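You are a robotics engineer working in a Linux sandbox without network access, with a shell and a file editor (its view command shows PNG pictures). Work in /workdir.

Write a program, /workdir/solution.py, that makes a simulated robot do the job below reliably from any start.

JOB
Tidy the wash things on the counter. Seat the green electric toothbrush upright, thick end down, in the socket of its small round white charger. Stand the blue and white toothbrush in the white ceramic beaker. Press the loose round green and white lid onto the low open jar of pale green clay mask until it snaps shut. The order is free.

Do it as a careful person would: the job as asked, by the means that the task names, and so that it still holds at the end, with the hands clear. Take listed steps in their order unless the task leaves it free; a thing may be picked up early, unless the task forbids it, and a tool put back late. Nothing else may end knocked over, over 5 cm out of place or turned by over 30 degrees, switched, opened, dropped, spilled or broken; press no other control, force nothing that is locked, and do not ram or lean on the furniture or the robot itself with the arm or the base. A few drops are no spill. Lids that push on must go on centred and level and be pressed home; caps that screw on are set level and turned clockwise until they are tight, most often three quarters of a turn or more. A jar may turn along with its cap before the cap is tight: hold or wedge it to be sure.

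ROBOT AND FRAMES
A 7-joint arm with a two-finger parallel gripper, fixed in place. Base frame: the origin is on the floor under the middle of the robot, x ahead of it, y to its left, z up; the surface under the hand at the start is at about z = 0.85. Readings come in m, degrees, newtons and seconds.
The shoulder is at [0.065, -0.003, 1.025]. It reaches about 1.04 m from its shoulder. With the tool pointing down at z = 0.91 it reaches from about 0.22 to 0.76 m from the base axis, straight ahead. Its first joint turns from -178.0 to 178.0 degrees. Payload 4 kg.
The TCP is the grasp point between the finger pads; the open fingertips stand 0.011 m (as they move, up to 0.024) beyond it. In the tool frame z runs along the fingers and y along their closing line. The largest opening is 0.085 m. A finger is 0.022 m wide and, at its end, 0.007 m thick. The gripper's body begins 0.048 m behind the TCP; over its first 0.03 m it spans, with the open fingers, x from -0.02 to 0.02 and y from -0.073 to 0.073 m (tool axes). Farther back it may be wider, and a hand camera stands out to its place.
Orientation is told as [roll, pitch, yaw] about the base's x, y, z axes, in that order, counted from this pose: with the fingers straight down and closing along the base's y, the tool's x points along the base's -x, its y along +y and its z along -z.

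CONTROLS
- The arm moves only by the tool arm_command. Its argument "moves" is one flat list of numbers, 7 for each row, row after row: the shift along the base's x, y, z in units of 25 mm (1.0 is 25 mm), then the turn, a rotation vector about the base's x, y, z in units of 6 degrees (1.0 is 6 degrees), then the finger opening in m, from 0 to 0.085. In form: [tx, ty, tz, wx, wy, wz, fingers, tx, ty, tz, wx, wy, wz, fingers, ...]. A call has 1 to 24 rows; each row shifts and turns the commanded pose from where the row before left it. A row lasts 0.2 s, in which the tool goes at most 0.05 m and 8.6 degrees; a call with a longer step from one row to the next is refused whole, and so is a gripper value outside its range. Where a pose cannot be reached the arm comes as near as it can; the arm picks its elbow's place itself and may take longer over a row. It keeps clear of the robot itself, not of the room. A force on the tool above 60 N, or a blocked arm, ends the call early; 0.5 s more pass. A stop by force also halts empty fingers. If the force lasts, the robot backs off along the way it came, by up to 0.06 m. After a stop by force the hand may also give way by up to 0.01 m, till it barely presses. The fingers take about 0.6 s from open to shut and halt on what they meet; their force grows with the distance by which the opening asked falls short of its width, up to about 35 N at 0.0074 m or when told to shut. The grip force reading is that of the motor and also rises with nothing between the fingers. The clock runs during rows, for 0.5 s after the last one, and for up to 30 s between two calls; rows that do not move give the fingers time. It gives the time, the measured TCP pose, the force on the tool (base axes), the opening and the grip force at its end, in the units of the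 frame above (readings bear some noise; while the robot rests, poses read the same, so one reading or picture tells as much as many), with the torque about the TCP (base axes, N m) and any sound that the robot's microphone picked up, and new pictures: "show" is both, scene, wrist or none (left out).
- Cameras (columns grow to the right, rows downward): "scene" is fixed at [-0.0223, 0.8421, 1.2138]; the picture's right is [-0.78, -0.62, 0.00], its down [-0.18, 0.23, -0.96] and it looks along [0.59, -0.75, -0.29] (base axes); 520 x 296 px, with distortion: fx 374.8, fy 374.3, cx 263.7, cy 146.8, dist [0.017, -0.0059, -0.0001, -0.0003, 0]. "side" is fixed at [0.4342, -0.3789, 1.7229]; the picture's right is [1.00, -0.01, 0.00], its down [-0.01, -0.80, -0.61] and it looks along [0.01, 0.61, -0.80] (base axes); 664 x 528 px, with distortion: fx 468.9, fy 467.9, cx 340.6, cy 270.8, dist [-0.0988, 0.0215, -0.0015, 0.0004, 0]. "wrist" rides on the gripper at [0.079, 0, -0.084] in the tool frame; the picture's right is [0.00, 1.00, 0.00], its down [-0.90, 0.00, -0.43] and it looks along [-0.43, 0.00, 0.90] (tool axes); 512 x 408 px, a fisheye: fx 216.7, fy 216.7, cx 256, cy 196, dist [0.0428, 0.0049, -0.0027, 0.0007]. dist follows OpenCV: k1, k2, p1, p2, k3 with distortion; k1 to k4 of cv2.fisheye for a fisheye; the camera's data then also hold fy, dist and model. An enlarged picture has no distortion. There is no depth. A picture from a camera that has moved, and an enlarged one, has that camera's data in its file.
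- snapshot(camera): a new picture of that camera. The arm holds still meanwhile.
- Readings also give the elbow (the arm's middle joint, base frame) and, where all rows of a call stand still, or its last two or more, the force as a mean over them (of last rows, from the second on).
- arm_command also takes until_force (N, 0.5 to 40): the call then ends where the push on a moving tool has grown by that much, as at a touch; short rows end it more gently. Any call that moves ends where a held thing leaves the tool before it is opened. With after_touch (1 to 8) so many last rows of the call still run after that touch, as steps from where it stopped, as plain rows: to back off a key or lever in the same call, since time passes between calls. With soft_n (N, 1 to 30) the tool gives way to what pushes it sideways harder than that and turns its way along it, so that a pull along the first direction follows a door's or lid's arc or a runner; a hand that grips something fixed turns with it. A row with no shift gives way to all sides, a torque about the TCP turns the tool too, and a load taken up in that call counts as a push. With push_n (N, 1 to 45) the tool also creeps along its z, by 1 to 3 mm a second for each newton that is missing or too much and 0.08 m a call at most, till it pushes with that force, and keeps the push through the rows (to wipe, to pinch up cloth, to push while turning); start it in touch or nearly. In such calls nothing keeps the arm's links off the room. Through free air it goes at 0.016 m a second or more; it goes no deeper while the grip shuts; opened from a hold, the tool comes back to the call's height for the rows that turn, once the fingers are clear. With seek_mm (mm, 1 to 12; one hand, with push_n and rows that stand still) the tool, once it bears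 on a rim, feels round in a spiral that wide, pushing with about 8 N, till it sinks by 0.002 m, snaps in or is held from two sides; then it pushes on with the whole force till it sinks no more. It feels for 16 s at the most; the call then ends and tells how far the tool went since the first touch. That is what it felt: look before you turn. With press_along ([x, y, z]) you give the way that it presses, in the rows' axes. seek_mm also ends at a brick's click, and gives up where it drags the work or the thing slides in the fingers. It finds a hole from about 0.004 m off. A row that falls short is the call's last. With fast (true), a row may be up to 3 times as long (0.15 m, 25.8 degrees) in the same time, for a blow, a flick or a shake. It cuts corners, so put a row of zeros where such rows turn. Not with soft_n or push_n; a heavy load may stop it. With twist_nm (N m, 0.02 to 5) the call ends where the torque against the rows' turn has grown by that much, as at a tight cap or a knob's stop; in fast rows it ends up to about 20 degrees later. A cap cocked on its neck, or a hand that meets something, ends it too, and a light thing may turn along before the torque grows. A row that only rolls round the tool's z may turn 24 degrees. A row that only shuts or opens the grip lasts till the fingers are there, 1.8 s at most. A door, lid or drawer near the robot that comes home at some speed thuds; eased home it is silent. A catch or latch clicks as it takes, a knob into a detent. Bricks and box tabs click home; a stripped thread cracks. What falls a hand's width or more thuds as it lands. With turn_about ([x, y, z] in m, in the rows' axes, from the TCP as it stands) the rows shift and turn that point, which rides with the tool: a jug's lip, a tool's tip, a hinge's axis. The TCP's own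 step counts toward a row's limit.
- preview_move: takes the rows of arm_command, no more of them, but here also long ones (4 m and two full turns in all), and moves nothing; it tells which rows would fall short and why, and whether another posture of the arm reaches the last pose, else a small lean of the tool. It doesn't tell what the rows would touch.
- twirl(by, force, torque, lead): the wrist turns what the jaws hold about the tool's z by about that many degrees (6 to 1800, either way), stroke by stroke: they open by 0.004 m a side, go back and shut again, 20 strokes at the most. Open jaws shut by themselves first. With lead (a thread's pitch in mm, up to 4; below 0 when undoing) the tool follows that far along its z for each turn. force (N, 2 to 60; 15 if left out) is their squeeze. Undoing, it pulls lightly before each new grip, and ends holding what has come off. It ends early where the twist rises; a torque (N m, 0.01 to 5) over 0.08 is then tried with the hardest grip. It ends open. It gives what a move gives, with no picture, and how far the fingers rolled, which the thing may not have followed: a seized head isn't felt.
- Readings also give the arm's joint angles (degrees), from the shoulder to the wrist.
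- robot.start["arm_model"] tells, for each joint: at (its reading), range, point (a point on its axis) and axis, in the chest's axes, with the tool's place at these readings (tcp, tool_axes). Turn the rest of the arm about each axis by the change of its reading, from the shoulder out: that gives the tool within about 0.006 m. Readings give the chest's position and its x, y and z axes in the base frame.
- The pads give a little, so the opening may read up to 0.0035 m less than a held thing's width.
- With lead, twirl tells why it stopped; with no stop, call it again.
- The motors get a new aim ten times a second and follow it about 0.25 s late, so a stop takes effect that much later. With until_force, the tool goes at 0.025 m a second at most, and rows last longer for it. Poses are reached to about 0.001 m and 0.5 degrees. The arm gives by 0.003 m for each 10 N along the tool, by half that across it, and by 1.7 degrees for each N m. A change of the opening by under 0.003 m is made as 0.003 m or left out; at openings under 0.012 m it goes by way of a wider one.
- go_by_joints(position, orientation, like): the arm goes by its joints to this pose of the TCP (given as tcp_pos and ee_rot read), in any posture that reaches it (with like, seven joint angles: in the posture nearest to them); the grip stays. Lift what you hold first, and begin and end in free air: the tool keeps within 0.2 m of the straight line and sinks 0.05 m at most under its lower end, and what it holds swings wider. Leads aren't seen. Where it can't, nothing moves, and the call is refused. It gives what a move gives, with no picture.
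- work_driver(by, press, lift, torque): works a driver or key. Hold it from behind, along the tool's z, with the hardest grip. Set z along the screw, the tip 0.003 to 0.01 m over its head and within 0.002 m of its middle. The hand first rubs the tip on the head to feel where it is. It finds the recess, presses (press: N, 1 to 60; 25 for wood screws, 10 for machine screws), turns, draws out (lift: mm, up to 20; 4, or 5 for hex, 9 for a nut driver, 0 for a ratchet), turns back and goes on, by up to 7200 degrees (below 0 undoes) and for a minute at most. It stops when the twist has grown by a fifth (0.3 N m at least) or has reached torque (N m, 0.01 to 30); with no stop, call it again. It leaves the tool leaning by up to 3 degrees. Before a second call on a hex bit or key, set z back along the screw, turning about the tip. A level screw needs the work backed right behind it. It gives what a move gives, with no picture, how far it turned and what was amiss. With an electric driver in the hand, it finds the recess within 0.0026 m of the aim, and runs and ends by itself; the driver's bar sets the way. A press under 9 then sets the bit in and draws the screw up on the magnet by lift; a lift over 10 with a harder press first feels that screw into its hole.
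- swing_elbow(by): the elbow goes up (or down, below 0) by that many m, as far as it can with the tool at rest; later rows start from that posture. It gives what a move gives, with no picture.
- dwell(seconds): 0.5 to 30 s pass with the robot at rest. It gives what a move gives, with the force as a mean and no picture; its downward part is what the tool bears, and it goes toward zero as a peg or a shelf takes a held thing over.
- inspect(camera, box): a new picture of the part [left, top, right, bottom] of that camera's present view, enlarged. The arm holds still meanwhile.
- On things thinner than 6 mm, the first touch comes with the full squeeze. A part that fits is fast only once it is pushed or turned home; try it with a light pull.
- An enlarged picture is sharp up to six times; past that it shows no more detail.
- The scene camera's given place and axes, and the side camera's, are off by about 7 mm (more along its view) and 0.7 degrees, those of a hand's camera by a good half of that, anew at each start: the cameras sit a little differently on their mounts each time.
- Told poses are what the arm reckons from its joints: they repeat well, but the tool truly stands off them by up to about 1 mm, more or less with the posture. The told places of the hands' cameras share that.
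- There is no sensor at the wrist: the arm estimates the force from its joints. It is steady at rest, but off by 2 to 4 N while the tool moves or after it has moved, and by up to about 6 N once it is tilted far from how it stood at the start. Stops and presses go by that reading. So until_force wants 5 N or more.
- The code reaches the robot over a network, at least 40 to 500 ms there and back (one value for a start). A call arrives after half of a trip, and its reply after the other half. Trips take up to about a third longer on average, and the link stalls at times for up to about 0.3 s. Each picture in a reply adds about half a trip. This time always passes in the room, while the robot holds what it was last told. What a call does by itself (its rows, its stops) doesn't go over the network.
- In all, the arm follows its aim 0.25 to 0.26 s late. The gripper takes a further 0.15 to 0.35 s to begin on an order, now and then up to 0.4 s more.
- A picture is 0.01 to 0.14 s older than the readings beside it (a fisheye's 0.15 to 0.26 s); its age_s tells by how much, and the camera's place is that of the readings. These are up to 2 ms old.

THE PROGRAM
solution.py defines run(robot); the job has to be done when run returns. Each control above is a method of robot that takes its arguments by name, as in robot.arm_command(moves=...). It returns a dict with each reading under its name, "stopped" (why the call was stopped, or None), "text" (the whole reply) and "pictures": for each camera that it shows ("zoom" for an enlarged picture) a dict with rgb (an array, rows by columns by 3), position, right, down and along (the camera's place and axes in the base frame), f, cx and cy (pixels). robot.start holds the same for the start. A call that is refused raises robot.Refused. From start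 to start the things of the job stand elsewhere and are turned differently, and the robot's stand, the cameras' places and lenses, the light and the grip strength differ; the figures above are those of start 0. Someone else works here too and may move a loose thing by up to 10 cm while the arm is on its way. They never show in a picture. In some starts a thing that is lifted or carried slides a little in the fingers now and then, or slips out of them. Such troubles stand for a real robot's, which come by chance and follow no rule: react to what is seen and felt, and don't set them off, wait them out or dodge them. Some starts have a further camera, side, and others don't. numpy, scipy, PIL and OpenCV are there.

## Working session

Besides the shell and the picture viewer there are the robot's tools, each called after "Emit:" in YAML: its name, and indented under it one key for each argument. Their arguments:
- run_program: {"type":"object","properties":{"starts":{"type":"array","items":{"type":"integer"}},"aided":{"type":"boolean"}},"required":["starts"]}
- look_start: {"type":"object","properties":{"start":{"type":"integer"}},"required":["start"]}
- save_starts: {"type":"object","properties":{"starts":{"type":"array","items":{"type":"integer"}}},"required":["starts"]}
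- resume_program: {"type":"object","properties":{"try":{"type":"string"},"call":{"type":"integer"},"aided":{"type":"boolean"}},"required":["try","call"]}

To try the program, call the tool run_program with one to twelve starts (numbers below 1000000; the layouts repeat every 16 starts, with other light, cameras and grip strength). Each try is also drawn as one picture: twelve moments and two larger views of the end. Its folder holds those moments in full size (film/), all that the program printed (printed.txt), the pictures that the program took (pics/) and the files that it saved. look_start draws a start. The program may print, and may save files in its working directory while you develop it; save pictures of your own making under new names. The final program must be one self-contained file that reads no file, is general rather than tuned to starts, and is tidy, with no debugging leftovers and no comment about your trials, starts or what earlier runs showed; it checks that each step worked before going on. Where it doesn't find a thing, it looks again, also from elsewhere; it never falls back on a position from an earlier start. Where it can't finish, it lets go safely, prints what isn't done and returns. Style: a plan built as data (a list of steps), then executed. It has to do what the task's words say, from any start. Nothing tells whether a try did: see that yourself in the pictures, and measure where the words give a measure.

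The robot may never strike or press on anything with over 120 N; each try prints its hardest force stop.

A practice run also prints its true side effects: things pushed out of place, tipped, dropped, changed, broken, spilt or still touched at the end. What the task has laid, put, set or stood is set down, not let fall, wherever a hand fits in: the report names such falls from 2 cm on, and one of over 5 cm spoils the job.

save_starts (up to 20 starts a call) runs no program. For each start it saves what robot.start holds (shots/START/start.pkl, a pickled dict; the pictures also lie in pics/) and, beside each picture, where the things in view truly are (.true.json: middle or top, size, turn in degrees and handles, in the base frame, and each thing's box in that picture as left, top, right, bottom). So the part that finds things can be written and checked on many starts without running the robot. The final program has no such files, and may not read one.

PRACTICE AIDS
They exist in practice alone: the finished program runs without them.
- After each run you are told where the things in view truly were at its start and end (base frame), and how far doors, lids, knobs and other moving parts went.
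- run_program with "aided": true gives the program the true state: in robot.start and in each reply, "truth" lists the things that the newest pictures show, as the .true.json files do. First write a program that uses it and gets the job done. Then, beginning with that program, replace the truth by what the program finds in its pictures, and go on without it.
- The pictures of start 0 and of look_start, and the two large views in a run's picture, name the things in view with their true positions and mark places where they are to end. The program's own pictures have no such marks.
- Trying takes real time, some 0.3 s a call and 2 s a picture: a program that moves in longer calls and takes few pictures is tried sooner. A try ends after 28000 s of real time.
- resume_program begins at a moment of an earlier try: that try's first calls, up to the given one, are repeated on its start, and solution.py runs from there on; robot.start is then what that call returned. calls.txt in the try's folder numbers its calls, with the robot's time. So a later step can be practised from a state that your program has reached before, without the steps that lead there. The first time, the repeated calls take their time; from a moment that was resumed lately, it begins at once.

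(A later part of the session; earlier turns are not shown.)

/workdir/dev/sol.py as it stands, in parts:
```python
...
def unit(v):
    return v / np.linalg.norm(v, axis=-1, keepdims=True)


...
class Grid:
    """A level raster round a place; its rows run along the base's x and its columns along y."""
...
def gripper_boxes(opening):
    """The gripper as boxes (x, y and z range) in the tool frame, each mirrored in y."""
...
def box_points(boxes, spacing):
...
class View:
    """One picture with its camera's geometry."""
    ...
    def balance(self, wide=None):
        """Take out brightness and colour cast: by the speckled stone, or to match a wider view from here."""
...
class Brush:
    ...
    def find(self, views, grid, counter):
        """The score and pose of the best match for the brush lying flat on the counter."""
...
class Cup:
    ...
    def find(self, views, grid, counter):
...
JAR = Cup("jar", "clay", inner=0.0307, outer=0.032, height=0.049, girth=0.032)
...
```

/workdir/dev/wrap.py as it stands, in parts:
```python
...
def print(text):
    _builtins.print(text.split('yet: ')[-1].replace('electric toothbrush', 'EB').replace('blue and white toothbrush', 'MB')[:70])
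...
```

Emit:
run_program:
  starts: [200,201,202,203,204,205,206,207,208,209,210,211]

```text
start 200: the program ran to its end; ended at 235 s after 195 calls; force stops 0; side effects: none; picture: runs/018_start200/film.png
truly, at the start (base frame, m): electric toothbrush middle [0.306, 0.29, 0.864], turned -134.0 degrees; charging cup top [0.651, 0.583, 0.863], turned 136.0 degrees; toothbrush middle [0.515, -0.023, 0.858], turned 131.0 degrees; brush mug top [0.675, 0.475, 0.857], turned -159.0 degrees; clay mask jar middle [0.625, 0.005, 0.875], turned -144.0 degrees; toothbrush key middle [0.311, 0.286, 0.878], slid to -0.0 (shut 0.0, open 0.002); hair dryer middle [0.401, 0.572, 0.888], turned 136.0 degrees; tumbler middle [0.491, 0.418, 0.903], turned 136.0 degrees; hair dryer switch middle [0.447, 0.541, 0.904], slid to 0.0 (shut 0.0, open 0.016); tumbler middle [0.542, 0.327, 0.903], turned 136.0 degrees; coaster middle [0.491, 0.418, 0.852], turned 136.0 degrees; coaster middle [0.542, 0.327, 0.852], turned 136.0 degrees
truly, at the end (base frame, m): electric toothbrush middle [0.65, 0.581, 0.978], turned 152.0 degrees; charging cup top [0.651, 0.583, 0.863], turned 136.0 degrees; toothbrush middle [0.686, 0.486, 0.942], turned 53.0 degrees; brush mug top [0.675, 0.475, 0.857], turned -159.0 degrees; clay mask jar middle [0.625, 0.005, 0.875], turned -144.0 degrees; lid middle [0.625, 0.005, 0.898], turned -112.0 degrees; lid middle [0.822, 0.056, 0.932], turned -34.0 degrees; small shower gel bottle middle [0.822, 0.056, 0.893], turned -34.0 degrees; lid middle [0.813, 0.19, 0.938], turned -49.0 degrees; lid middle [0.777, 0.225, 0.938], turned -40.0 degrees; small shampoo bottle middle [0.813, 0.19, 0.899], turned -49.0 degrees; small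 conditioner bottle middle [0.777, 0.225, 0.899], turned -40.0 degrees; guest tray middle [0.728, 0.231, 0.861], turned 136.0 degrees; tumbler middle [0.542, 0.327, 0.903], turned 136.0 degrees; nail brush middle [0.92, 0.142, 0.867], turned -149.0 degrees; coaster middle [0.542, 0.327, 0.852], turned 136.0 degrees
truly, parts that move: toothbrush key slides from 0 (shut) to 2 (open) mm: -0 at the start, -0 to -0 on the way, -0 at the end; hair dryer switch slides from 0 (shut) to 16 (open) mm: 0 at the start, 0 to 0 on the way, 0 at the end; top left drawer slides from 0 (shut) to 420 (open) mm: 0 at the start, 0 to 0 on the way, 0 at the end; left cupboard door turns from 0 (shut) to 100 (open) degrees: 0 at the start, 0 to 0 on the way, 0 at the end; top right drawer slides from 0 (shut) to 420 (open) mm: 0 at the start, 0 to 0 on the way, 0 at the end
Could not stand the toothbrush in the beaker yet: the blue and white toothbrush is not where it was.
Could not stand the toothbrush in the beaker yet: the blue and white toothbrush has to be laid down and gripped anew.
All done.

start 201: the program ran to its end; ended at 248 s after 160 calls; force stops 0; side effects: none; picture: runs/018_start201/film.png
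truly, at the start (base frame, m): electric toothbrush middle [0.016, 0.377, 0.864], turned -87.0 degrees; charging cup top [0.036, 0.829, 0.863], turned -177.0 degrees; toothbrush middle [0.227, 0.459, 0.858], turned -170.0 degrees; brush mug top [0.09, 0.722, 0.857], turned -116.0 degrees; clay mask jar middle [0.272, 0.367, 0.875], turned 118.0 degrees; toothbrush key middle [0.023, 0.377, 0.878], slid to -0.0 (shut 0.0, open 0.002); tumbler middle [0.049, 0.599, 0.903], turned -177.0 degrees; hair dryer middle [-0.125, 0.638, 0.888], turned -177.0 degrees; tumbler middle [0.15, 0.574, 0.903], turned -177.0 degrees; coaster middle [0.049, 0.599, 0.852], turned -177.0 degrees; hair dryer switch middle [-0.072, 0.65, 0.904], slid to 0.0 (shut 0.0, open 0.016); coaster middle [0.15, 0.574, 0.852], turned -177.0 degrees; toothbrush beaker middle [0.09, 0.722, 0.903], turned -116.0 degrees
truly, at the end (base frame, m): electric toothbrush middle [0.036, 0.826, 0.978], turned -162.0 degrees; charging cup top [0.036, 0.829, 0.863], turned -177.0 degrees; toothbrush middle [0.071, 0.737, 0.951], turned 137.0 degrees; brush mug top [0.09, 0.722, 0.857], turned -116.0 degrees; clay mask jar middle [0.273, 0.367, 0.875], turned 118.0 degrees; lid middle [0.273, 0.367, 0.898], turned -25.0 degrees; tumbler middle [0.15, 0.574, 0.903], turned -177.0 degrees; coaster middle [0.15, 0.574, 0.852], turned -177.0 degrees; guest tray middle [0.347, 0.645, 0.861], turned -177.0 degrees; lid middle [0.385, 0.677, 0.938], turned 7.0 degrees; tumbler middle [0.049, 0.599, 0.903], turned -177.0 degrees; small conditioner bottle middle [0.385, 0.677, 0.899], turned 7.0 degrees; lid middle [0.435, 0.68, 0.938], turned -2.0 degrees; lid middle [0.54, 0.595, 0.932], turned 13.0 degrees; coaster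 middle [0.049, 0.599, 0.852], turned -177.0 degrees; small shampoo bottle middle [0.435, 0.68, 0.899], turned -2.0 degrees
truly, parts that move: toothbrush key slides from 0 (shut) to 2 (open) mm: -0 at the start, -0 to -0 on the way, -0 at the end; hair dryer switch slides from 0 (shut) to 16 (open) mm: 0 at the start, 0 to 0 on the way, 0 at the end
Could not stand the toothbrush in the beaker yet: the blue and white toothbrush is not where it was.
All done.

start 202: the program ran to its end; ended at 246 s after 165 calls; force stops 0; side effects: none; picture: runs/018_start202/film.png
truly, at the start (base frame, m): electric toothbrush middle [0.365, 0.248, 0.864], turned -142.0 degrees; charging cup top [0.745, 0.493, 0.863], turned 128.0 degrees; toothbrush middle [0.539, 0.112, 0.858], turned 38.0 degrees; brush mug top [0.729, 0.349, 0.857], turned 142.0 degrees; clay mask jar middle [0.558, -0.041, 0.875], turned -52.0 degrees; hair dryer middle [0.496, 0.514, 0.888], turned 128.0 degrees; tumbler middle [0.565, 0.35, 0.903], turned 128.0 degrees; tumbler middle [0.603, 0.253, 0.903], turned 128.0 degrees; coaster middle [0.565, 0.35, 0.852], turned 128.0 degrees
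truly, at the end (base frame, m): electric toothbrush middle [0.743, 0.491, 0.978], turned 143.0 degrees; charging cup top [0.745, 0.493, 0.863], turned 128.0 degrees; toothbrush middle [0.735, 0.372, 0.951], turned 77.0 degrees; brush mug top [0.729, 0.349, 0.857], turned 142.0 degrees; clay mask jar middle [0.558, -0.04, 0.875], turned -52.0 degrees; lid middle [0.558, -0.04, 0.898], turned -87.0 degrees; lid middle [0.846, -0.052, 0.932], turned -42.0 degrees; small shower gel bottle middle [0.846, -0.052, 0.893], turned -42.0 degrees; lid middle [0.823, 0.121, 0.938], turned -48.0 degrees; guest tray middle [0.775, 0.134, 0.861], turned 128.0 degrees; tumbler middle [0.603, 0.253, 0.903], turned 128.0 degrees; lid middle [0.854, 0.082, 0.938], turned -57.0 degrees; small conditioner bottle middle [0.823, 0.121, 0.899], turned -48.0 degrees; coaster middle [0.603, 0.253, 0.852], turned 128.0 degrees; small shampoo bottle middle [0.854, 0.082, 0.899], turned -57.0 degrees; tumbler middle [0.565, 0.35, 0.903], turned 128.0 degrees
truly, parts that move: hair dryer switch slides from 0 (shut) to 16 (open) mm: 0 at the start, 0 to 0 on the way, 0 at the end; toothbrush key slides from 0 (shut) to 2 (open) mm: -0 at the start, -0 to -0 on the way, -0 at the end; top left drawer slides from 0 (shut) to 420 (open) mm: 0 at the start, 0 to 0 on the way, 0 at the end; left cupboard door turns from 0 (shut) to 100 (open) degrees: 0 at the start, 0 to 0 on the way, 0 at the end; make-up mirror light key slides from 0 (shut) to 2 (open) mm: -0 at the start, -0 to -0 on the way, -0 at the end
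Could not stand the toothbrush in the beaker yet: the blue and white toothbrush has to be laid down and gripped anew.
All done.

start 203: the program ran to its end; ended at 245 s after 172 calls; force stops 0; side effects: none; picture: runs/018_start203/film.png
truly, at the start (base frame, m): electric toothbrush middle [0.377, 0.05, 0.864], turned -174.0 degrees; charging cup top [0.83, 0.051, 0.863], turned 96.0 degrees; toothbrush middle [0.516, -0.433, 0.858], turned -91.0 degrees; brush mug top [0.717, 0.046, 0.857], turned 62.0 degrees; clay mask jar middle [0.383, -0.393, 0.875], turned -136.0 degrees; tumbler middle [0.581, -0.075, 0.903], turned 96.0 degrees; toothbrush key middle [0.378, 0.043, 0.878], slid to -0.0 (shut 0.0, open 0.002); coaster middle [0.581, -0.075, 0.852], turned 96.0 degrees; tumbler middle [0.601, 0.028, 0.903], turned 96.0 degrees; coaster middle [0.601, 0.028, 0.852], turned 96.0 degrees; lid middle [0.695, -0.304, 0.938], turned -80.0 degrees; guest tray middle [0.661, -0.268, 0.861], turned 96.0 degrees; toothbrush beaker middle [0.717, 0.046, 0.903], turned 62.0 degrees; hair dryer middle [0.631, 0.203, 0.888], turned 96.0 degrees; hair dryer switch middle [0.647, 0.151, 0.904], slid to 0.0 (shut 0.0, open 0.016); small conditioner bottle middle [0.695, -0.304, 0.899], turned -80.0 degrees
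truly, at the end (base frame, m): electric toothbrush middle [0.827, 0.05, 0.978], turned 113.0 degrees; charging cup top [0.83, 0.051, 0.863], turned 96.0 degrees; toothbrush middle [0.724, 0.059, 0.941], turned 63.0 degrees; brush mug top [0.717, 0.046, 0.857], turned 62.0 degrees; clay mask jar middle [0.383, -0.393, 0.875], turned -136.0 degrees; lid middle [0.383, -0.393, 0.898], turned -111.0 degrees; lid middle [0.62, -0.463, 0.932], turned -74.0 degrees; small shower gel bottle middle [0.62, -0.463, 0.893], turned -74.0 degrees; lid middle [0.7, -0.354, 0.938], turned -89.0 degrees; lid middle [0.695, -0.304, 0.938], turned -80.0 degrees; small shampoo bottle middle [0.7, -0.354, 0.899], turned -89.0 degrees; guest tray middle [0.661, -0.268, 0.861], turned 96.0 degrees; small conditioner bottle middle [0.695, -0.304, 0.899], turned -80.0 degrees; tumbler middle [0.581, -0.075, 0.903], turned 96.0 degrees; nail brush middle [0.75, -0.459, 0.867], turned 171.0 degrees; coaster middle [0.581, -0.075, 0.852], turned 96.0 degrees
truly, parts that move: toothbrush key slides from 0 (shut) to 2 (open) mm: -0 at the start, -0 to -0 on the way, -0 at the end; hair dryer switch slides from 0 (shut) to 16 (open) mm: 0 at the start, 0 to 0 on the way, 0 at the end; make-up mirror light key slides from 0 (shut) to 2 (open) mm: -0 at the start, -0 to -0 on the way, -0 at the end
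Could not stand the toothbrush in the beaker yet: the blue and white toothbrush has to be laid down and gripped anew.
All done.

start 204: the program ran to its end; ended at 183 s after 132 calls; force stops 0; side effects: none; picture: runs/018_start204/film.png
truly, at the start (base frame, m): electric toothbrush middle [0.351, 0.244, 0.864], turned -140.0 degrees; charging cup top [0.724, 0.499, 0.863], turned 130.0 degrees; toothbrush middle [0.468, 0.015, 0.858], turned -118.0 degrees; brush mug top [0.825, 0.302, 0.857], turned 175.0 degrees; clay mask jar middle [0.666, 0.056, 0.875], turned -146.0 degrees; lid middle [0.734, -0.183, 0.855], turned 130.0 degrees
truly, at the end (base frame, m): electric toothbrush middle [0.723, 0.498, 0.978], turned 144.0 degrees; charging cup top [0.724, 0.499, 0.863], turned 130.0 degrees; toothbrush middle [0.843, 0.317, 0.951], turned 40.0 degrees; brush mug top [0.825, 0.302, 0.857], turned 175.0 degrees; clay mask jar middle [0.666, 0.056, 0.875], turned -147.0 degrees; lid middle [0.666, 0.056, 0.898], turned -151.0 degrees; lid middle [0.812, 0.129, 0.938], turned -46.0 degrees; lid middle [0.844, 0.091, 0.938], turned -55.0 degrees; small conditioner bottle middle [0.812, 0.129, 0.899], turned -46.0 degrees; guest tray middle [0.763, 0.141, 0.861], turned 130.0 degrees; lid middle [0.839, -0.043, 0.932], turned -40.0 degrees; small shampoo bottle middle [0.844, 0.091, 0.899], turned -55.0 degrees; small shower gel bottle middle [0.839, -0.043, 0.893], turned -40.0 degrees; tumbler middle [0.589, 0.256, 0.903], turned 130.0 degrees; coaster middle [0.589, 0.256, 0.852], turned 130.0 degrees; nail brush middle [0.945, 0.032, 0.867], turned -155.0 degrees
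truly, parts that move: toothbrush key slides from 0 (shut) to 2 (open) mm: -0 at the start, -0 to -0 on the way, -0 at the end; hair dryer switch slides from 0 (shut) to 16 (open) mm: 0 at the start, 0 to 0 on the way, 0 at the end; top left drawer slides from 0 (shut) to 420 (open) mm: 0 at the start, 0 to 0 on the way, 0 at the end; left cupboard door turns from 0 (shut) to 100 (open) degrees: 0 at the start, 0 to 0 on the way, 0 at the end; top right drawer slides from 0 (shut) to 420 (open) mm: 0 at the start, 0 to 0 on the way, 0 at the end
All done.

start 205: the program ran to its end; ended at 222 s after 177 calls; force stops 0; side effects: none; picture: runs/018_start205/film.png
truly, at the start (base frame, m): electric toothbrush middle [0.422, -0.025, 0.864], turned -180.0 degrees; charging cup top [0.872, -0.068, 0.863], turned 90.0 degrees; toothbrush middle [0.439, -0.273, 0.858], turned -62.0 degrees; clay mask jar middle [0.344, -0.475, 0.875], turned -8.0 degrees; toothbrush key middle [0.422, -0.031, 0.878], slid to -0.0 (shut 0.0, open 0.002); hair dryer middle [0.69, 0.103, 0.888], turned 90.0 degrees; tumbler middle [0.642, -0.069, 0.903], turned 90.0 degrees; hair dryer switch middle [0.7, 0.049, 0.904], slid to 0.0 (shut 0.0, open 0.016); tumbler middle [0.612, -0.169, 0.903], turned 90.0 degrees; coaster middle [0.642, -0.069, 0.852], turned 90.0 degrees; coaster middle [0.612, -0.169, 0.852], turned 90.0 degrees
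truly, at the end (base frame, m): electric toothbrush middle [0.872, -0.069, 0.978], turned 95.0 degrees; charging cup top [0.872, -0.068, 0.863], turned 90.0 degrees; toothbrush middle [0.822, -0.423, 0.942], turned -48.0 degrees; clay mask jar middle [0.344, -0.476, 0.875], turned -8.0 degrees; lid middle [0.344, -0.476, 0.898], turned -30.0 degrees; lid middle [0.613, -0.559, 0.932], turned -80.0 degrees; small shower gel bottle middle [0.613, -0.559, 0.893], turned -80.0 degrees; lid middle [0.703, -0.458, 0.938], turned -95.0 degrees; lid middle [0.703, -0.408, 0.938], turned -86.0 degrees; small shampoo bottle middle [0.703, -0.458, 0.899], turned -95.0 degrees; guest tray middle [0.673, -0.369, 0.861], turned 90.0 degrees; small conditioner bottle middle [0.703, -0.408, 0.899], turned -86.0 degrees; tumbler middle [0.612, -0.169, 0.903], turned 90.0 degrees; nail brush middle [0.743, -0.568, 0.867], turned 165.0 degrees; coaster middle [0.612, -0.169, 0.852], turned 90.0 degrees
truly, parts that move: toothbrush key slides from 0 (shut) to 2 (open) mm: -0 at the start, -0 to -0 on the way, -0 at the end; hair dryer switch slides from 0 (shut) to 16 (open) mm: 0 at the start, 0 to 0 on the way, 0 at the end; top left drawer slides from 0 (shut) to 420 (open) mm: 0 at the start, 0 to 0 on the way, 0 at the end; make-up mirror light key slides from 0 (shut) to 2 (open) mm: -0 at the start, -0 to -0 on the way, -0 at the end; top right drawer slides from 0 (shut) to 420 (open) mm: 0 at the start, 0 to 0 on the way, 0 at the end
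Could not seat the electric toothbrush in its charger yet: the electric toothbrush is not where it was.
All done.

start 206: the program ran to its end; ended at 188 s after 134 calls; force stops 0; side effects: none; picture: runs/018_start206/film.png
truly, at the start (base frame, m): electric toothbrush middle [0.372, -0.061, 0.864], turned 180.0 degrees; charging cup top [0.822, -0.107, 0.863], turned 90.0 degrees; toothbrush middle [0.386, -0.304, 0.858], turned -106.0 degrees; brush mug top [0.702, -0.159, 0.857], turned -79.0 degrees; clay mask jar middle [0.467, -0.408, 0.875], turned 174.0 degrees; toothbrush key middle [0.372, -0.068, 0.878], slid to -0.0 (shut 0.0, open 0.002); tumbler middle [0.562, -0.206, 0.903], turned 90.0 degrees; coaster middle [0.562, -0.206, 0.852], turned 90.0 degrees; tumbler middle [0.592, -0.106, 0.903], turned 90.0 degrees
truly, at the end (base frame, m): electric toothbrush middle [0.821, -0.107, 0.978], turned 103.0 degrees; charging cup top [0.822, -0.107, 0.863], turned 90.0 degrees; toothbrush middle [0.704, -0.175, 0.942], turned -71.0 degrees; brush mug top [0.702, -0.159, 0.857], turned -79.0 degrees; clay mask jar middle [0.467, -0.408, 0.875], turned 174.0 degrees; lid middle [0.467, -0.408, 0.898], turned -178.0 degrees; lid middle [0.651, -0.446, 0.938], turned -86.0 degrees; lid middle [0.651, -0.496, 0.938], turned -95.0 degrees; guest tray middle [0.621, -0.406, 0.861], turned 90.0 degrees; small conditioner bottle middle [0.651, -0.446, 0.899], turned -86.0 degrees; lid middle [0.56, -0.596, 0.932], turned -80.0 degrees; small shampoo bottle middle [0.651, -0.496, 0.899], turned -95.0 degrees; small shower gel bottle middle [0.56, -0.596, 0.893], turned -80.0 degrees; tumbler middle [0.562, -0.206, 0.903],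 turned 90.0 degrees; coaster middle [0.562, -0.206, 0.852], turned 90.0 degrees; nail brush middle [0.69, -0.607, 0.867], turned 165.0 degrees
truly, parts that move: toothbrush key slides from 0 (shut) to 2 (open) mm: -0 at the start, -0 to -0 on the way, -0 at the end; hair dryer switch slides from 0 (shut) to 16 (open) mm: 0 at the start, 0 to 0 on the way, 0 at the end; left cupboard door turns from 0 (shut) to 100 (open) degrees: 0 at the start, 0 to 0 on the way, 0 at the end; top right drawer slides from 0 (shut) to 420 (open) mm: 0 at the start, 0 to 0 on the way, 0 at the end
All done.

start 207: the program ran to its end; ended at 206 s after 163 calls; force stops 0; side effects: none; picture: runs/018_start207/film.png
truly, at the start (base frame, m): electric toothbrush middle [0.321, 0.23, 0.864], turned -135.0 degrees; charging cup top [0.669, 0.519, 0.863], turned 135.0 degrees; toothbrush middle [0.565, 0.072, 0.858], turned 145.0 degrees; brush mug top [0.766, 0.368, 0.857], turned -51.0 degrees; clay mask jar middle [0.612, -0.163, 0.875], turned 43.0 degrees; toothbrush key middle [0.326, 0.225, 0.878], slid to -0.0 (shut 0.0, open 0.002); tumbler middle [0.557, 0.264, 0.903], turned 135.0 degrees; coaster middle [0.557, 0.264, 0.852], turned 135.0 degrees; tumbler middle [0.507, 0.355, 0.903], turned 135.0 degrees; coaster middle [0.507, 0.355, 0.852], turned 135.0 degrees; lid middle [0.791, 0.159, 0.938], turned -41.0 degrees; guest tray middle [0.742, 0.166, 0.861], turned 135.0 degrees; small conditioner bottle middle [0.791, 0.159, 0.899], turned -41.0 degrees; lid middle [0.827, 0.124, 0.938], turned -50.0 degrees; hair dryer middle [0.419, 0.51, 0.888], turned 135.0 degrees; hair dryer switch middle [0.465, 0.479, 0.904], slid to 0.0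 (shut 0.0, open 0.016)
truly, at the end (base frame, m): electric toothbrush middle [0.668, 0.516, 0.978], turned 157.0 degrees; charging cup top [0.669, 0.519, 0.863], turned 135.0 degrees; toothbrush middle [0.777, 0.389, 0.951], turned 63.0 degrees; brush mug top [0.766, 0.368, 0.857], turned -51.0 degrees; clay mask jar middle [0.613, -0.163, 0.875], turned 42.0 degrees; lid middle [0.613, -0.163, 0.898], turned -2.0 degrees; lid middle [0.835, -0.011, 0.932], turned -35.0 degrees; small shower gel bottle middle [0.835, -0.011, 0.893], turned -35.0 degrees; lid middle [0.827, 0.124, 0.938], turned -50.0 degrees; lid middle [0.791, 0.159, 0.938], turned -41.0 degrees; small shampoo bottle middle [0.827, 0.124, 0.899], turned -50.0 degrees; small conditioner bottle middle [0.791, 0.159, 0.899], turned -41.0 degrees; guest tray middle [0.742, 0.166, 0.861], turned 135.0 degrees; nail brush middle [0.933, 0.075, 0.867], turned -150.0 degrees; tumbler middle [0.557, 0.264, 0.903], turned 135.0 degrees
truly, parts that move: toothbrush key slides from 0 (shut) to 2 (open) mm: -0 at the start, -0 to -0 on the way, -0 at the end; hair dryer switch slides from 0 (shut) to 16 (open) mm: 0 at the start, 0 to 0 on the way, 0 at the end; top left drawer slides from 0 (shut) to 420 (open) mm: 0 at the start, 0 to 0 on the way, 0 at the end; left cupboard door turns from 0 (shut) to 100 (open) degrees: 0 at the start, 0 to 0 on the way, 0 at the end; top right drawer slides from 0 (shut) to 420 (open) mm: 0 at the start, 0 to 0 on the way, 0 at the end
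Could not seat the electric toothbrush in its charger yet: it slipped out of the fingers.
All done.

start 208: the program ran to its end; ended at 252 s after 170 calls; force stops 0; side effects: none; picture: runs/018_start208/film.png
truly, at the start (base frame, m): electric toothbrush middle [0.303, 0.274, 0.864], turned -138.0 degrees; charging cup top [0.669, 0.54, 0.863], turned 132.0 degrees; toothbrush middle [0.434, 0.176, 0.858], turned 42.0 degrees; brush mug top [0.651, 0.403, 0.857], turned 89.0 degrees; clay mask jar middle [0.596, -0.112, 0.875], turned -136.0 degrees; hair dryer middle [0.419, 0.547, 0.888], turned 132.0 degrees; tumbler middle [0.497, 0.387, 0.903], turned 132.0 degrees; tumbler middle [0.541, 0.292, 0.903], turned 132.0 degrees; hair dryer switch middle [0.462, 0.513, 0.904], slid to 0.0 (shut 0.0, open 0.016); coaster middle [0.497, 0.387, 0.852], turned 132.0 degrees; coaster middle [0.541, 0.292, 0.852], turned 132.0 degrees
truly, at the end (base frame, m): electric toothbrush middle [0.667, 0.539, 0.978], turned 149.0 degrees; charging cup top [0.669, 0.54, 0.863], turned 132.0 degrees; toothbrush middle [0.654, 0.427, 0.951], turned 83.0 degrees; brush mug top [0.651, 0.403, 0.857], turned 89.0 degrees; clay mask jar middle [0.596, -0.112, 0.875], turned -136.0 degrees; lid middle [0.596, -0.112, 0.898], turned -77.0 degrees; lid middle [0.8, 0.001, 0.932], turned -38.0 degrees; small shower gel bottle middle [0.8, 0.001, 0.893], turned -38.0 degrees; lid middle [0.801, 0.135, 0.938], turned -53.0 degrees; lid middle [0.767, 0.173, 0.938], turned -44.0 degrees; small shampoo bottle middle [0.801, 0.135, 0.899], turned -53.0 degrees; small conditioner bottle middle [0.767, 0.173, 0.899], turned -44.0 degrees; guest tray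 middle [0.718, 0.183, 0.861], turned 132.0 degrees; nail brush middle [0.903, 0.079, 0.867], turned -153.0 degrees; tumbler middle [0.541, 0.292, 0.903], turned 132.0 degrees; coaster middle [0.541, 0.292, 0.852], turned 132.0 degrees
truly, parts that move: hair dryer switch slides from 0 (shut) to 16 (open) mm: 0 at the start, 0 to 0 on the way, 0 at the end; toothbrush key slides from 0 (shut) to 2 (open) mm: -0 at the start, -0 to -0 on the way, -0 at the end
Could not stand the toothbrush in the beaker yet: the blue and white toothbrush has to be laid down and gripped anew.
All done.

start 209: the program ran to its end; ended at 174 s after 144 calls; force stops 0; side effects: none; picture: runs/018_start209/film.png
truly, at the start (base frame, m): electric toothbrush middle [0.341, 0.255, 0.864], turned -137.0 degrees; charging cup top [0.701, 0.53, 0.863], turned 133.0 degrees; toothbrush middle [0.476, 0.08, 0.858], turned 29.0 degrees; brush mug top [0.701, 0.399, 0.857], turned -130.0 degrees; clay mask jar middle [0.527, -0.053, 0.875], turned 0.0 degrees; toothbrush key middle [0.346, 0.25, 0.878], slid to -0.0 (shut 0.0, open 0.002); tumbler middle [0.532, 0.373, 0.903], turned 133.0 degrees; tumbler middle [0.579, 0.279, 0.903], turned 133.0 degrees; hair dryer middle [0.451, 0.531, 0.888], turned 133.0 degrees; coaster middle [0.532, 0.373, 0.852], turned 133.0 degrees; coaster middle [0.579, 0.279, 0.852], turned 133.0 degrees; hair dryer switch middle [0.495, 0.498, 0.904], slid to 0.0 (shut 0.0, open 0.016); toothbrush beaker middle [0.701, 0.399, 0.903], turned -130.0 degrees
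truly, at the end (base frame, m): electric toothbrush middle [0.7, 0.527, 0.978], turned 146.0 degrees; charging cup top [0.701, 0.53, 0.863], turned 133.0 degrees; toothbrush middle [0.707, 0.422, 0.95], turned 76.0 degrees; brush mug top [0.701, 0.399, 0.857], turned -130.0 degrees; clay mask jar middle [0.528, -0.053, 0.875], turned 0.0 degrees; lid middle [0.528, -0.053, 0.898], turned 4.0 degrees; lid middle [0.845, -0.006, 0.932], turned -37.0 degrees; small shower gel bottle middle [0.845, -0.006, 0.893], turned -37.0 degrees; tumbler middle [0.579, 0.279, 0.903], turned 133.0 degrees; guest tray middle [0.759, 0.174, 0.861], turned 133.0 degrees; lid middle [0.808, 0.165, 0.938], turned -43.0 degrees; lid middle [0.842, 0.128, 0.938], turned -52.0 degrees; coaster middle [0.579, 0.279, 0.852], turned 133.0 degrees; small conditioner bottle middle [0.808, 0.165, 0.899], turned -43.0 degrees; small shampoo bottle middle [0.842, 0.128, 0.899], turned -52.0 degrees; tumbler middle [0.532, 0.373, 0.903], turned 133.0 degrees
truly, parts that move: toothbrush key slides from 0 (shut) to 2 (open) mm: -0 at the start, -0 to -0 on the way, -0 at the end; hair dryer switch slides from 0 (shut) to 16 (open) mm: 0 at the start, 0 to 0 on the way, 0 at the end; top left drawer slides from 0 (shut) to 420 (open) mm: 0 at the start, 0 to 0 on the way, 0 at the end; left cupboard door turns from 0 (shut) to 100 (open) degrees: 0 at the start, 0 to 0 on the way, 0 at the end; top right drawer slides from 0 (shut) to 420 (open) mm: 0 at the start, 0 to 0 on the way, 0 at the end
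All done.

start 210: the program ran to its end; ended at 322 s after 207 calls; force stops 0; side effects: none; picture: runs/018_start210/film.png
truly, at the start (base frame, m): electric toothbrush middle [0.351, 0.013, 0.864], turned -174.0 degrees; charging cup top [0.803, 0.016, 0.863], turned 96.0 degrees; toothbrush middle [0.428, -0.329, 0.858], turned 32.0 degrees; brush mug top [0.791, -0.323, 0.857], turned 22.0 degrees; clay mask jar middle [0.36, -0.471, 0.875], turned -3.0 degrees; lid middle [0.431, -0.556, 0.855], turned 96.0 degrees
truly, at the end (base frame, m): electric toothbrush middle [0.803, 0.017, 0.978], turned -19.0 degrees; charging cup top [0.803, 0.016, 0.863], turned 96.0 degrees; toothbrush middle [0.809, -0.338, 0.95], turned -41.0 degrees; brush mug top [0.791, -0.323, 0.857], turned 22.0 degrees; clay mask jar middle [0.36, -0.472, 0.875], turned -3.0 degrees; lid middle [0.36, -0.472, 0.898], turned 146.0 degrees; lid middle [0.596, -0.499, 0.932], turned -74.0 degrees; small shower gel bottle middle [0.596, -0.499, 0.893], turned -74.0 degrees; lid middle [0.675, -0.39, 0.938], turned -89.0 degrees; lid middle [0.67, -0.34, 0.938], turned -80.0 degrees; small shampoo bottle middle [0.675, -0.39, 0.899], turned -89.0 degrees; small conditioner bottle middle [0.67, -0.34, 0.899], turned -80.0 degrees; guest tray middle [0.636, -0.303, 0.861], turned 96.0 degrees; nail brush middle [0.726, -0.495, 0.867], turned 171.0 degrees; tumbler middle [0.555, -0.111, 0.903], turned 96.0 degrees; coaster middle [0.555, -0.111, 0.852], turned 96.0 degrees
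truly, parts that move: hair dryer switch slides from 0 (shut) to 16 (open) mm: 0 at the start, 0 to 0 on the way, 0 at the end; toothbrush key slides from 0 (shut) to 2 (open) mm: -0 at the start, -0 to -0 on the way, -0 at the end; top right drawer slides from 0 (shut) to 420 (open) mm: 0 at the start, 0 to 0 on the way, 0 at the end
Could not seat the electric toothbrush in its charger yet: it slipped out of the fingers.
Could not press the lid onto the jar yet: it slipped out of the fingers.
All done.

start 211: the program ran to its end; ended at 414 s after 256 calls; force stops 0; side effects: none; picture: runs/018_start211/film.png
truly, at the start (base frame, m): electric toothbrush middle [0.312, 0.307, 0.864], turned -128.0 degrees; charging cup top [0.624, 0.634, 0.863], turned 142.0 degrees; toothbrush middle [0.484, 0.175, 0.858], turned 45.0 degrees; brush mug top [0.59, 0.5, 0.857], turned -111.0 degrees; clay mask jar middle [0.643, 0.188, 0.875], turned -8.0 degrees; lid middle [0.776, -0.031, 0.855], turned 142.0 degrees; toothbrush key middle [0.317, 0.303, 0.878], slid to -0.0 (shut 0.0, open 0.002); tumbler middle [0.543, 0.368, 0.903], turned 142.0 degrees; lid middle [0.85, 0.127, 0.932], turned -28.0 degrees
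truly, at the end (base frame, m): electric toothbrush middle [0.623, 0.632, 0.978], turned 155.0 degrees; charging cup top [0.624, 0.634, 0.863], turned 142.0 degrees; toothbrush middle [0.59, 0.516, 0.941], turned 100.0 degrees; brush mug top [0.59, 0.5, 0.857], turned -111.0 degrees; clay mask jar middle [0.673, 0.182, 0.875], turned -10.0 degrees; lid middle [0.673, 0.182, 0.898], turned -64.0 degrees; lid middle [0.787, 0.291, 0.938], turned -34.0 degrees; lid middle [0.826, 0.26, 0.938], turned -43.0 degrees; small conditioner bottle middle [0.787, 0.291, 0.899], turned -34.0 degrees; lid middle [0.85, 0.127, 0.932], turned -28.0 degrees; guest tray middle [0.737, 0.292, 0.861], turned 142.0 degrees; small shampoo bottle middle [0.826, 0.26, 0.899], turned -43.0 degrees; small shower gel bottle middle [0.85, 0.127, 0.893], turned -28.0 degrees; tumbler middle [0.543, 0.368, 0.903], turned 142.0 degrees; coaster middle [0.543, 0.368, 0.852], turned 142.0 degrees; nail brush middle [0.938, 0.224, 0.867], turned -143.0 degrees
truly, parts that move: toothbrush key slides from 0 (shut) to 2 (open) mm: -0 at the start, -0 to -0 on the way, -0 at the end; hair dryer switch slides from 0 (shut) to 16 (open) mm: 0 at the start, 0 to 0 on the way, 0 at the end; top right drawer slides from 0 (shut) to 420 (open) mm: 0 at the start, 0 to 0 on the way, 0 at the end
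Could not press the lid onto the jar yet: it slipped out of the fingers.
Could not press the lid onto the jar yet: it slipped out of the fingers.
Could not press the lid onto the jar yet: the jar is not where it was.
All done.
```

View /workdir/runs/018_start211/film.png

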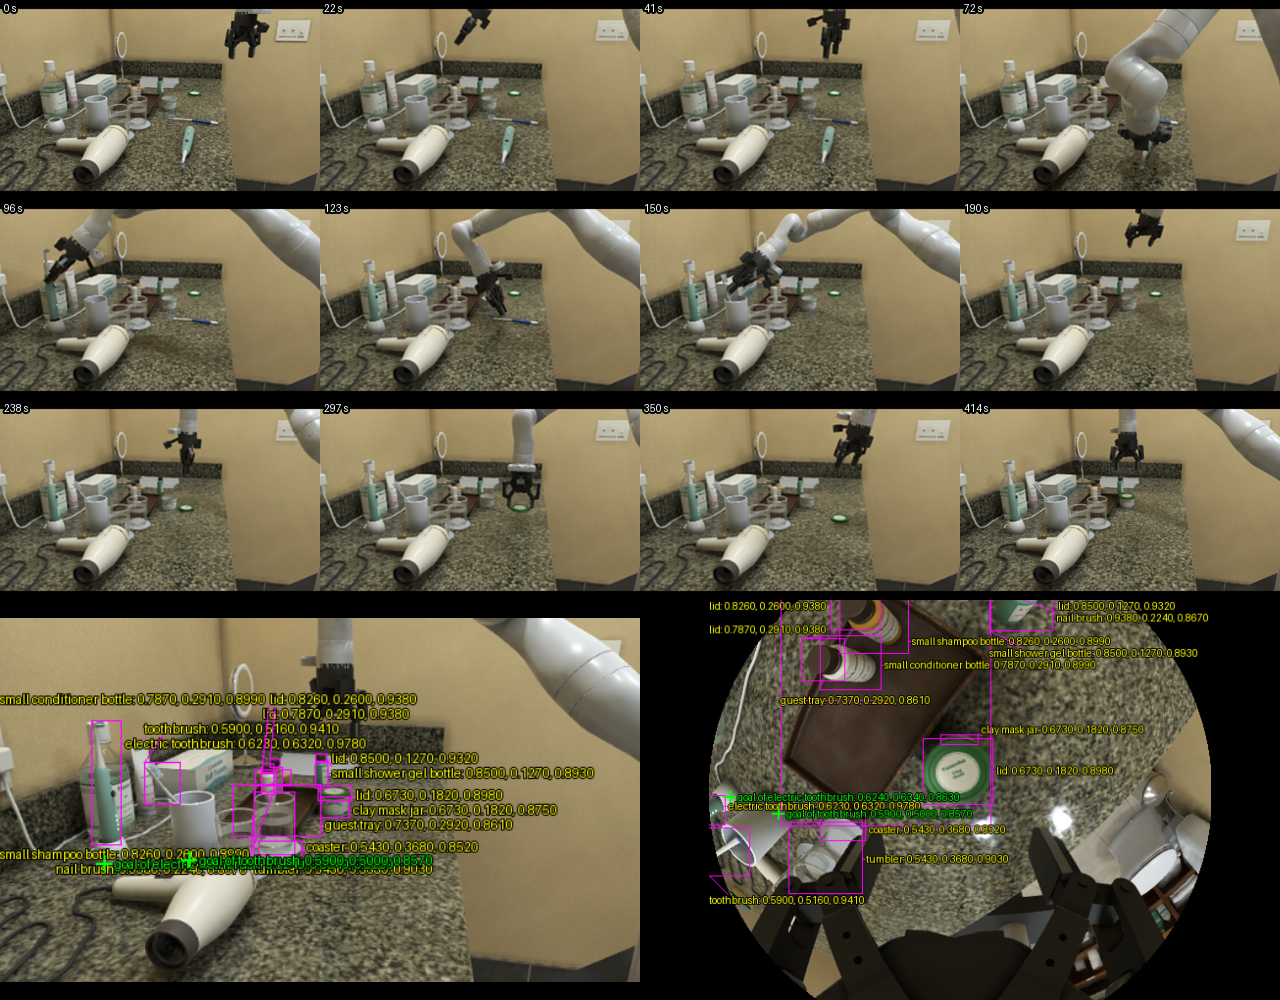

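```bash
cd /workdir/runs/018_start211; ls pics | grep png | tail -52 | sed 's/.png//; s/_wrist/w/; s/_zoom/z/' | tr '\n' ' '; echo; sed -n '88,256p' calls.txt | awk '{printf "%s:%s:%s ", $1, int($2), substr($4,1,1)}'; echo; cat pics/$(ls pics | grep "wrist.json" | tail -1) | tr -d ' \n' | cut -c1-400
```

```text
114w 115z 118w 119z 133w 137w 142w 146w 151w 152z 154w 155z 161w 162z 173w 178w 182w 186w 191w 192z 194w 195z 201w 202z 207w 208z 221w 225w 229w 233w 238w 242w 246w 251w 255w 256z 258w 259z 265w 266z 269w 270z 271w 272z 274w 275z 278w 280z 283w 284z 291w 292z 
88:159:a 89:160:p 90:164:a 91:165:s 92:166:i 93:168:a 94:169:s 95:169:i 96:171:a 97:174:a 98:176:a 99:178:a 100:180:a 101:181:a 102:184:a 103:186:a 104:187:p 105:190:a 106:191:a 107:191:s 108:192:p 109:195:a 110:196:a 111:197:s 112:198:p 113:200:a 114:202:a 115:202:s 116:203:p 117:206:a 118:207:a 119:207:s 120:209:a 121:210:p 122:213:a 123:214:s 124:215:i 125:217:a 126:218:s 127:218:i 128:220:a 129:223:a 130:225:a 131:227:a 132:227:s 133:228:i 134:229:p 135:233:a 136:234:a 137:236:a 138:238:a 139:240:a 140:241:p 141:244:a 142:246:a 143:246:s 144:247:p 145:250:a 146:251:a 147:251:s 148:252:p 149:255:a 150:256:a 151:257:s 152:257:p 153:260:a 154:262:a 155:262:s 156:264:a 157:265:p 158:268:a 159:268:s 160:269:i 161:272:a 162:272:s 163:273:i 164:275:a 165:277:a 166:280:a 167:282:a 168:282:s 169:283:i 170:285:a 171:287:s 172:288:p 173:289:a 174:290:s 175:291:i 176:292:a 177:293:p 178:297:a 179:301:a 180:302:a 181:305:a 182:306:a 183:307:p 184:312:a 185:313:a 186:314:s 187:314:p 188:317:a 189:318:a 190:319:s 191:319:p 192:322:a 193:323:a 194:324:s 195:325:p 196:327:a 197:329:a 198:329:s 199:330:p 200:334:a 201:335:a 202:336:s 203:337:p 204:339:a 205:340:a 206:341:s 207:342:p 208:344:a 209:346:a 210:346:s 211:347:p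 212:350:a 213:351:a 214:352:s 215:353:a 216:355:p 217:357:a 218:357:s 219:358:i 220:360:a 221:361:s 222:362:i 223:364:a 224:366:a 225:369:a 226:371:a 227:371:s 228:372:i 229:373:p 230:375:a 231:376:s 232:377:i 233:377:s 234:378:i 235:381:a 236:381:s 237:382:i 238:384:a 239:388:a 240:388:s 241:389:i 242:391:a 243:393:a 244:393:s 245:394:i 246:396:a 247:398:a 248:401:a 249:404:a 250:406:a 251:408:a 252:408:s 253:409:i 254:410:a 255:412:a 256:414:a 
{"position":[0.7496,0.1823,1.0405],"right":[0.0018,-1.0,0.0014],"down":[-0.9001,-0.001,0.4356],"along":[-0.4356,-0.002,-0.9001],"f":216.7,"cx":256.0,"cy":196.0,"fy":216.7,"dist":[0.0428,0.0049,-0.0027,0.0007],"model":"fisheye","age_s":0.22}
```

```bash
cd /workdir; python3 -B - <<'EOF'
import json, numpy as np, solution as S
from PIL import Image
def view(n):
    p = f'runs/018_start211/pics/{n:03d}_wrist'
    d = json.load(open(p + '.json')); d['rgb'] = np.array(Image.open(p + '.png').convert('RGB'))
    v = S.View(d); v.balance(); return v
for n in (114, 118, 133, 137, 142, 146, 151, 154, 161, 173, 178, 182, 186, 191, 194, 201, 207, 221, 225):
    try: v = view(n)
    except Exception as e: print(n, e); continue
    s, p = S.JAR.find([v], S.Grid([0.66, 0.185], 0.09, 0.002), 0.8505)
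    print(n, round(float(s), 2), p.place[:2].round(3), 'cam', v.place.round(2), end=' | ')
EOF
```

```text
114 0.02 [0.624 0.197] cam [ 0.82 -0.03  1.05] | 118 0.0 [0.57  0.095] cam [ 0.84 -0.03  0.99] | 133 0.93 [0.641 0.19 ] cam [0.65 0.14 1.23] | 137 0.04 [0.653 0.208] cam [ 0.71 -0.03  1.23] | 142 0.54 [0.641 0.193] cam [ 0.64 -0.2   1.23] | 146 0.47 [0.643 0.191] cam [ 0.54 -0.02  1.18] | 151 0.02 [0.626 0.194] cam [ 0.82 -0.03  1.05] | 154 0.0 [0.57  0.095] cam [ 0.84 -0.03  0.99] | 161 0.0 [0.57  0.095] cam [ 0.84 -0.03  0.99] | 173 0.68 [0.641 0.189] cam [0.57 0.28 1.22] | 178 0.91 [0.641 0.189] cam [0.66 0.12 1.23] | 182 0.7 [0.64  0.191] cam [ 0.63 -0.05  1.22] | 186 0.57 [0.642 0.189] cam [0.5  0.09 1.15] | 191 0.99 [0.641 0.189] cam [0.65 0.19 1.05] | 194 0.37 [0.672 0.185] cam [0.65 0.19 0.99] | 201 0.38 [0.672 0.185] cam [0.65 0.19 0.99] | 207 0.26 [0.672 0.184] cam [0.64 0.19 1.03] | 221 0.43 [0.672 0.182] cam [0.44 0.3  1.15] | 225 0.72 [0.67  0.183] cam [0.54 0.15 1.19] | 
```

```bash
cd /workdir; python3 -B - <<'EOF'
import json, numpy as np, solution as S
cam = np.column_stack([[0,1,0], S.unit(np.array([-0.9,0,-0.435])), S.unit(np.array([-0.435,0,0.9]))])
pts = S.box_points(S.gripper_boxes(0.085) + S.WRIST_BOXES, 0.004)
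for n in (191, 194):
    d = json.load(open(f'runs/018_start211/pics/{n:03d}_wrist.json'))
    R = np.column_stack([d['right'], d['down'], d['along']]) @ cam.T
    tcp = np.array(d['position']) - R @ [0.079, 0, -0.084]
    P = tcp + pts @ R.T
    gap = np.hypot(np.maximum(np.hypot(P[:,0]-0.643, P[:,1]-0.188) - 0.032, 0), np.maximum(P[:,2]-0.9, 0)).min()
    print(n, tcp.round(3), R[:,2].round(2), 'gap to jar', round(gap, 3))
EOF
```

```text
191 [0.607 0.122 0.968] [ 0.    0.01 -1.  ] gap to jar 0.071
194 [0.607 0.121 0.902] [ 0.  0. -1.] gap to jar 0.041
```

```bash
cd /workdir; sed -n 176,186p runs/016_start75/calls.txt | tr '\n' ';'; grep -n "171.9\|177.6\|179.2" runs/016_start75/calls.txt; cat > solution.py <<'EOF'
import numpy as np, pickle
def run(robot):
    def show(tag, r):
        t = [t for t in r.get('truth') or [] if t['name'] == 'toothbrush']
        print(tag, r['t'], r['tcp_pos'][2], r['grip_width'], r['force'][2], [(x['centre'], x['yaw'], x['tilt']) for x in t])
    r = robot.snapshot(camera='wrist'); show('down', r)
    pickle.dump(dict(r), open('down.pkl', 'wb'))
    for w in (0.012, 0.012, 0.02, 0.032):
        show('open', robot.arm_command(moves=[0] * 6 + [w], show='wrist'))
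    show('end', robot.dwell(seconds=10))
EOF
```

```text
121:121 171.9 s arm_command
122:122 177.6 s arm_command
123:123 179.2 s arm_command
```

Emit:
resume_program:
  try: "016_start75"
  call: 122
  aided: true

```text
start 75: the program crashed; ended at 178 s after 1 calls; force stops 0; side effects: toothbrush is still touched; picture: runs/019_start75/film.png
truly, at the start (base frame, m): electric toothbrush middle [0.377, 0.05, 0.864], turned -174.0 degrees; charging cup top [0.83, 0.051, 0.863], turned 96.0 degrees; toothbrush middle [0.516, -0.433, 0.858], turned -91.0 degrees; brush mug top [0.717, 0.046, 0.857], turned 62.0 degrees; clay mask jar middle [0.383, -0.393, 0.875], turned -136.0 degrees; toothbrush key middle [0.378, 0.043, 0.878], slid to -0.0 (shut 0.0, open 0.002); hair dryer middle [0.631, 0.203, 0.888], turned 96.0 degrees; tumbler middle [0.601, 0.028, 0.903], turned 96.0 degrees; hair dryer switch middle [0.647, 0.151, 0.904], slid to 0.0 (shut 0.0, open 0.016); coaster middle [0.601, 0.028, 0.852], turned 96.0 degrees; tumbler middle [0.581, -0.075, 0.903], turned 96.0 degrees; coaster middle [0.581, -0.075, 0.852], turned 96.0 degrees; toothbrush beaker middle [0.717, 0.046, 0.903], turned 62.0 degrees
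truly, at the end (base frame, m): electric toothbrush middle [0.828, 0.051, 0.978], turned 114.0 degrees; charging cup top [0.83, 0.051, 0.863], turned 96.0 degrees; toothbrush middle [0.726, 0.063, 0.951], turned 60.0 degrees; brush mug top [0.717, 0.046, 0.857], turned 62.0 degrees; clay mask jar middle [0.383, -0.393, 0.875], turned -136.0 degrees; toothbrush key middle [0.815, 0.045, 0.971], slid to -0.0 (shut 0.0, open 0.002); toothbrush beaker middle [0.717, 0.046, 0.903], turned 62.0 degrees; hair dryer switch middle [0.647, 0.151, 0.904], slid to 0.0 (shut 0.0, open 0.016); tumbler middle [0.601, 0.028, 0.903], turned 96.0 degrees; toothbrush charger middle [0.83, 0.051, 0.87], turned 96.0 degrees; coaster middle [0.601, 0.028, 0.852], turned 96.0 degrees; hair dryer middle [0.631, 0.203, 0.888], turned 96.0 degrees; tumbler middle [0.581, -0.075, 0.903], turned 96.0 degrees; lid middle [0.921, -0.06, 1.051], turned -84.0 degrees; coaster middle [0.581, -0.075, 0.852], turned 96.0 degrees; mouthwash bottle middle [0.921, -0.06, 0.956], turned -84.0 degrees
truly, parts that move: toothbrush key slides from 0 (shut) to 2 (open) mm: -0 at the start, -0 to -0 on the way, -0 at the end; hair dryer switch slides from 0 (shut) to 16 (open) mm: 0 at the start, 0 to 0 on the way, 0 at the end; top left drawer slides from 0 (shut) to 420 (open) mm: 0 at the start, 0 to 0 on the way, 0 at the end; left cupboard door turns from 0 (shut) to 100 (open) degrees: 0 at the start, 0 to 0 on the way, 0 at the end; top right drawer slides from 0 (shut) to 420 (open) mm: 0 at the start, 0 to 0 on the way, 0 at the end
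Traceback (most recent call last):
  File "solution.py", line 6, in run
    r = robot.snapshot(camera='wrist'); show('down', r)
                                        ~~~~^^^^^^^^^^^
  File "solution.py", line 5, in show
    print(tag, r['t'], r['tcp_pos'][2], r['grip_width'], r['force'][2], [(x['centre'], x['yaw'], x['tilt']) for x in t])
               ~^^^^^
KeyError: 't'
```

```bash
cd /workdir; cat > solution.py <<'EOF'
import numpy as np, pickle
def run(robot):
    def show(tag, r):
        t = [t for t in r.get('truth') or [] if t['name'] == 'toothbrush']
        print(tag, r['t'], r['tcp_pos'][2], r['grip_width'], r['force'][2], [(x['centre'], x['yaw'], x['tilt']) for x in t][:1])
    r = robot.arm_command(moves=[0] * 7, show='wrist'); show('down', r)
    pickle.dump(dict(r), open('down.pkl', 'wb'))
    for w in (0.013, 0.013, 0.032):
        show('open', robot.arm_command(moves=[0] * 6 + [w], show='wrist'))
    robot.dwell(seconds=20)
    show('end', robot.arm_command(moves=[0] * 6 + [w], show='wrist'))
EOF
```

```text
(no output)
```

Emit:
resume_program:
  try: "016_start75"
  call: 122
  aided: true

```text
start 75: the program ran to its end; ended at 204 s after 6 calls; force stops 0; side effects: none; picture: runs/020_start75/film.png
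truly, at the start (base frame, m): electric toothbrush middle [0.377, 0.05, 0.864], turned -174.0 degrees; charging cup top [0.83, 0.051, 0.863], turned 96.0 degrees; toothbrush middle [0.516, -0.433, 0.858], turned -91.0 degrees; brush mug top [0.717, 0.046, 0.857], turned 62.0 degrees; clay mask jar middle [0.383, -0.393, 0.875], turned -136.0 degrees; toothbrush key middle [0.378, 0.043, 0.878], slid to -0.0 (shut 0.0, open 0.002); hair dryer middle [0.631, 0.203, 0.888], turned 96.0 degrees; tumbler middle [0.601, 0.028, 0.903], turned 96.0 degrees; hair dryer switch middle [0.647, 0.151, 0.904], slid to 0.0 (shut 0.0, open 0.016); coaster middle [0.601, 0.028, 0.852], turned 96.0 degrees; tumbler middle [0.581, -0.075, 0.903], turned 96.0 degrees; coaster middle [0.581, -0.075, 0.852], turned 96.0 degrees; toothbrush beaker middle [0.717, 0.046, 0.903], turned 62.0 degrees
truly, at the end (base frame, m): electric toothbrush middle [0.828, 0.051, 0.978], turned 114.0 degrees; charging cup top [0.83, 0.051, 0.863], turned 96.0 degrees; toothbrush middle [0.728, 0.066, 0.95], turned 59.0 degrees; brush mug top [0.717, 0.046, 0.857], turned 62.0 degrees; clay mask jar middle [0.383, -0.393, 0.875], turned -136.0 degrees; toothbrush key middle [0.815, 0.045, 0.971], slid to -0.0 (shut 0.0, open 0.002); toothbrush beaker middle [0.717, 0.046, 0.903], turned 62.0 degrees; hair dryer switch middle [0.647, 0.151, 0.904], slid to 0.0 (shut 0.0, open 0.016); tumbler middle [0.601, 0.028, 0.903], turned 96.0 degrees; toothbrush charger middle [0.83, 0.051, 0.87], turned 96.0 degrees; coaster middle [0.601, 0.028, 0.852], turned 96.0 degrees; hair dryer middle [0.631, 0.203, 0.888], turned 96.0 degrees; tumbler middle [0.581, -0.075, 0.903], turned 96.0 degrees; lid middle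 [0.921, -0.06, 1.051], turned -84.0 degrees; coaster middle [0.581, -0.075, 0.852], turned 96.0 degrees; mouthwash bottle middle [0.921, -0.06, 0.956], turned -84.0 degrees
truly, parts that move: toothbrush key slides from 0 (shut) to 2 (open) mm: -0 at the start, -0 to -0 on the way, -0 at the end; hair dryer switch slides from 0 (shut) to 16 (open) mm: 0 at the start, 0 to 0 on the way, 0 at the end
down 178.4 0.9968 0.0075 4.1 [([0.725, 0.062, 0.951], 60.0, 79)]
open 179.7 0.9954 0.0123 2.5 [([0.728, 0.066, 0.95], 59.0, 74)]
open 180.6 0.9958 0.0123 2.4 [([0.728, 0.066, 0.95], 59.0, 74)]
open 182.1 0.9958 0.0324 2.6 [([0.728, 0.066, 0.95], 59.0, 74)]
end 203.7 0.9958 0.0324 2.4 [([0.728, 0.066, 0.95], 59.0, 74)]
```

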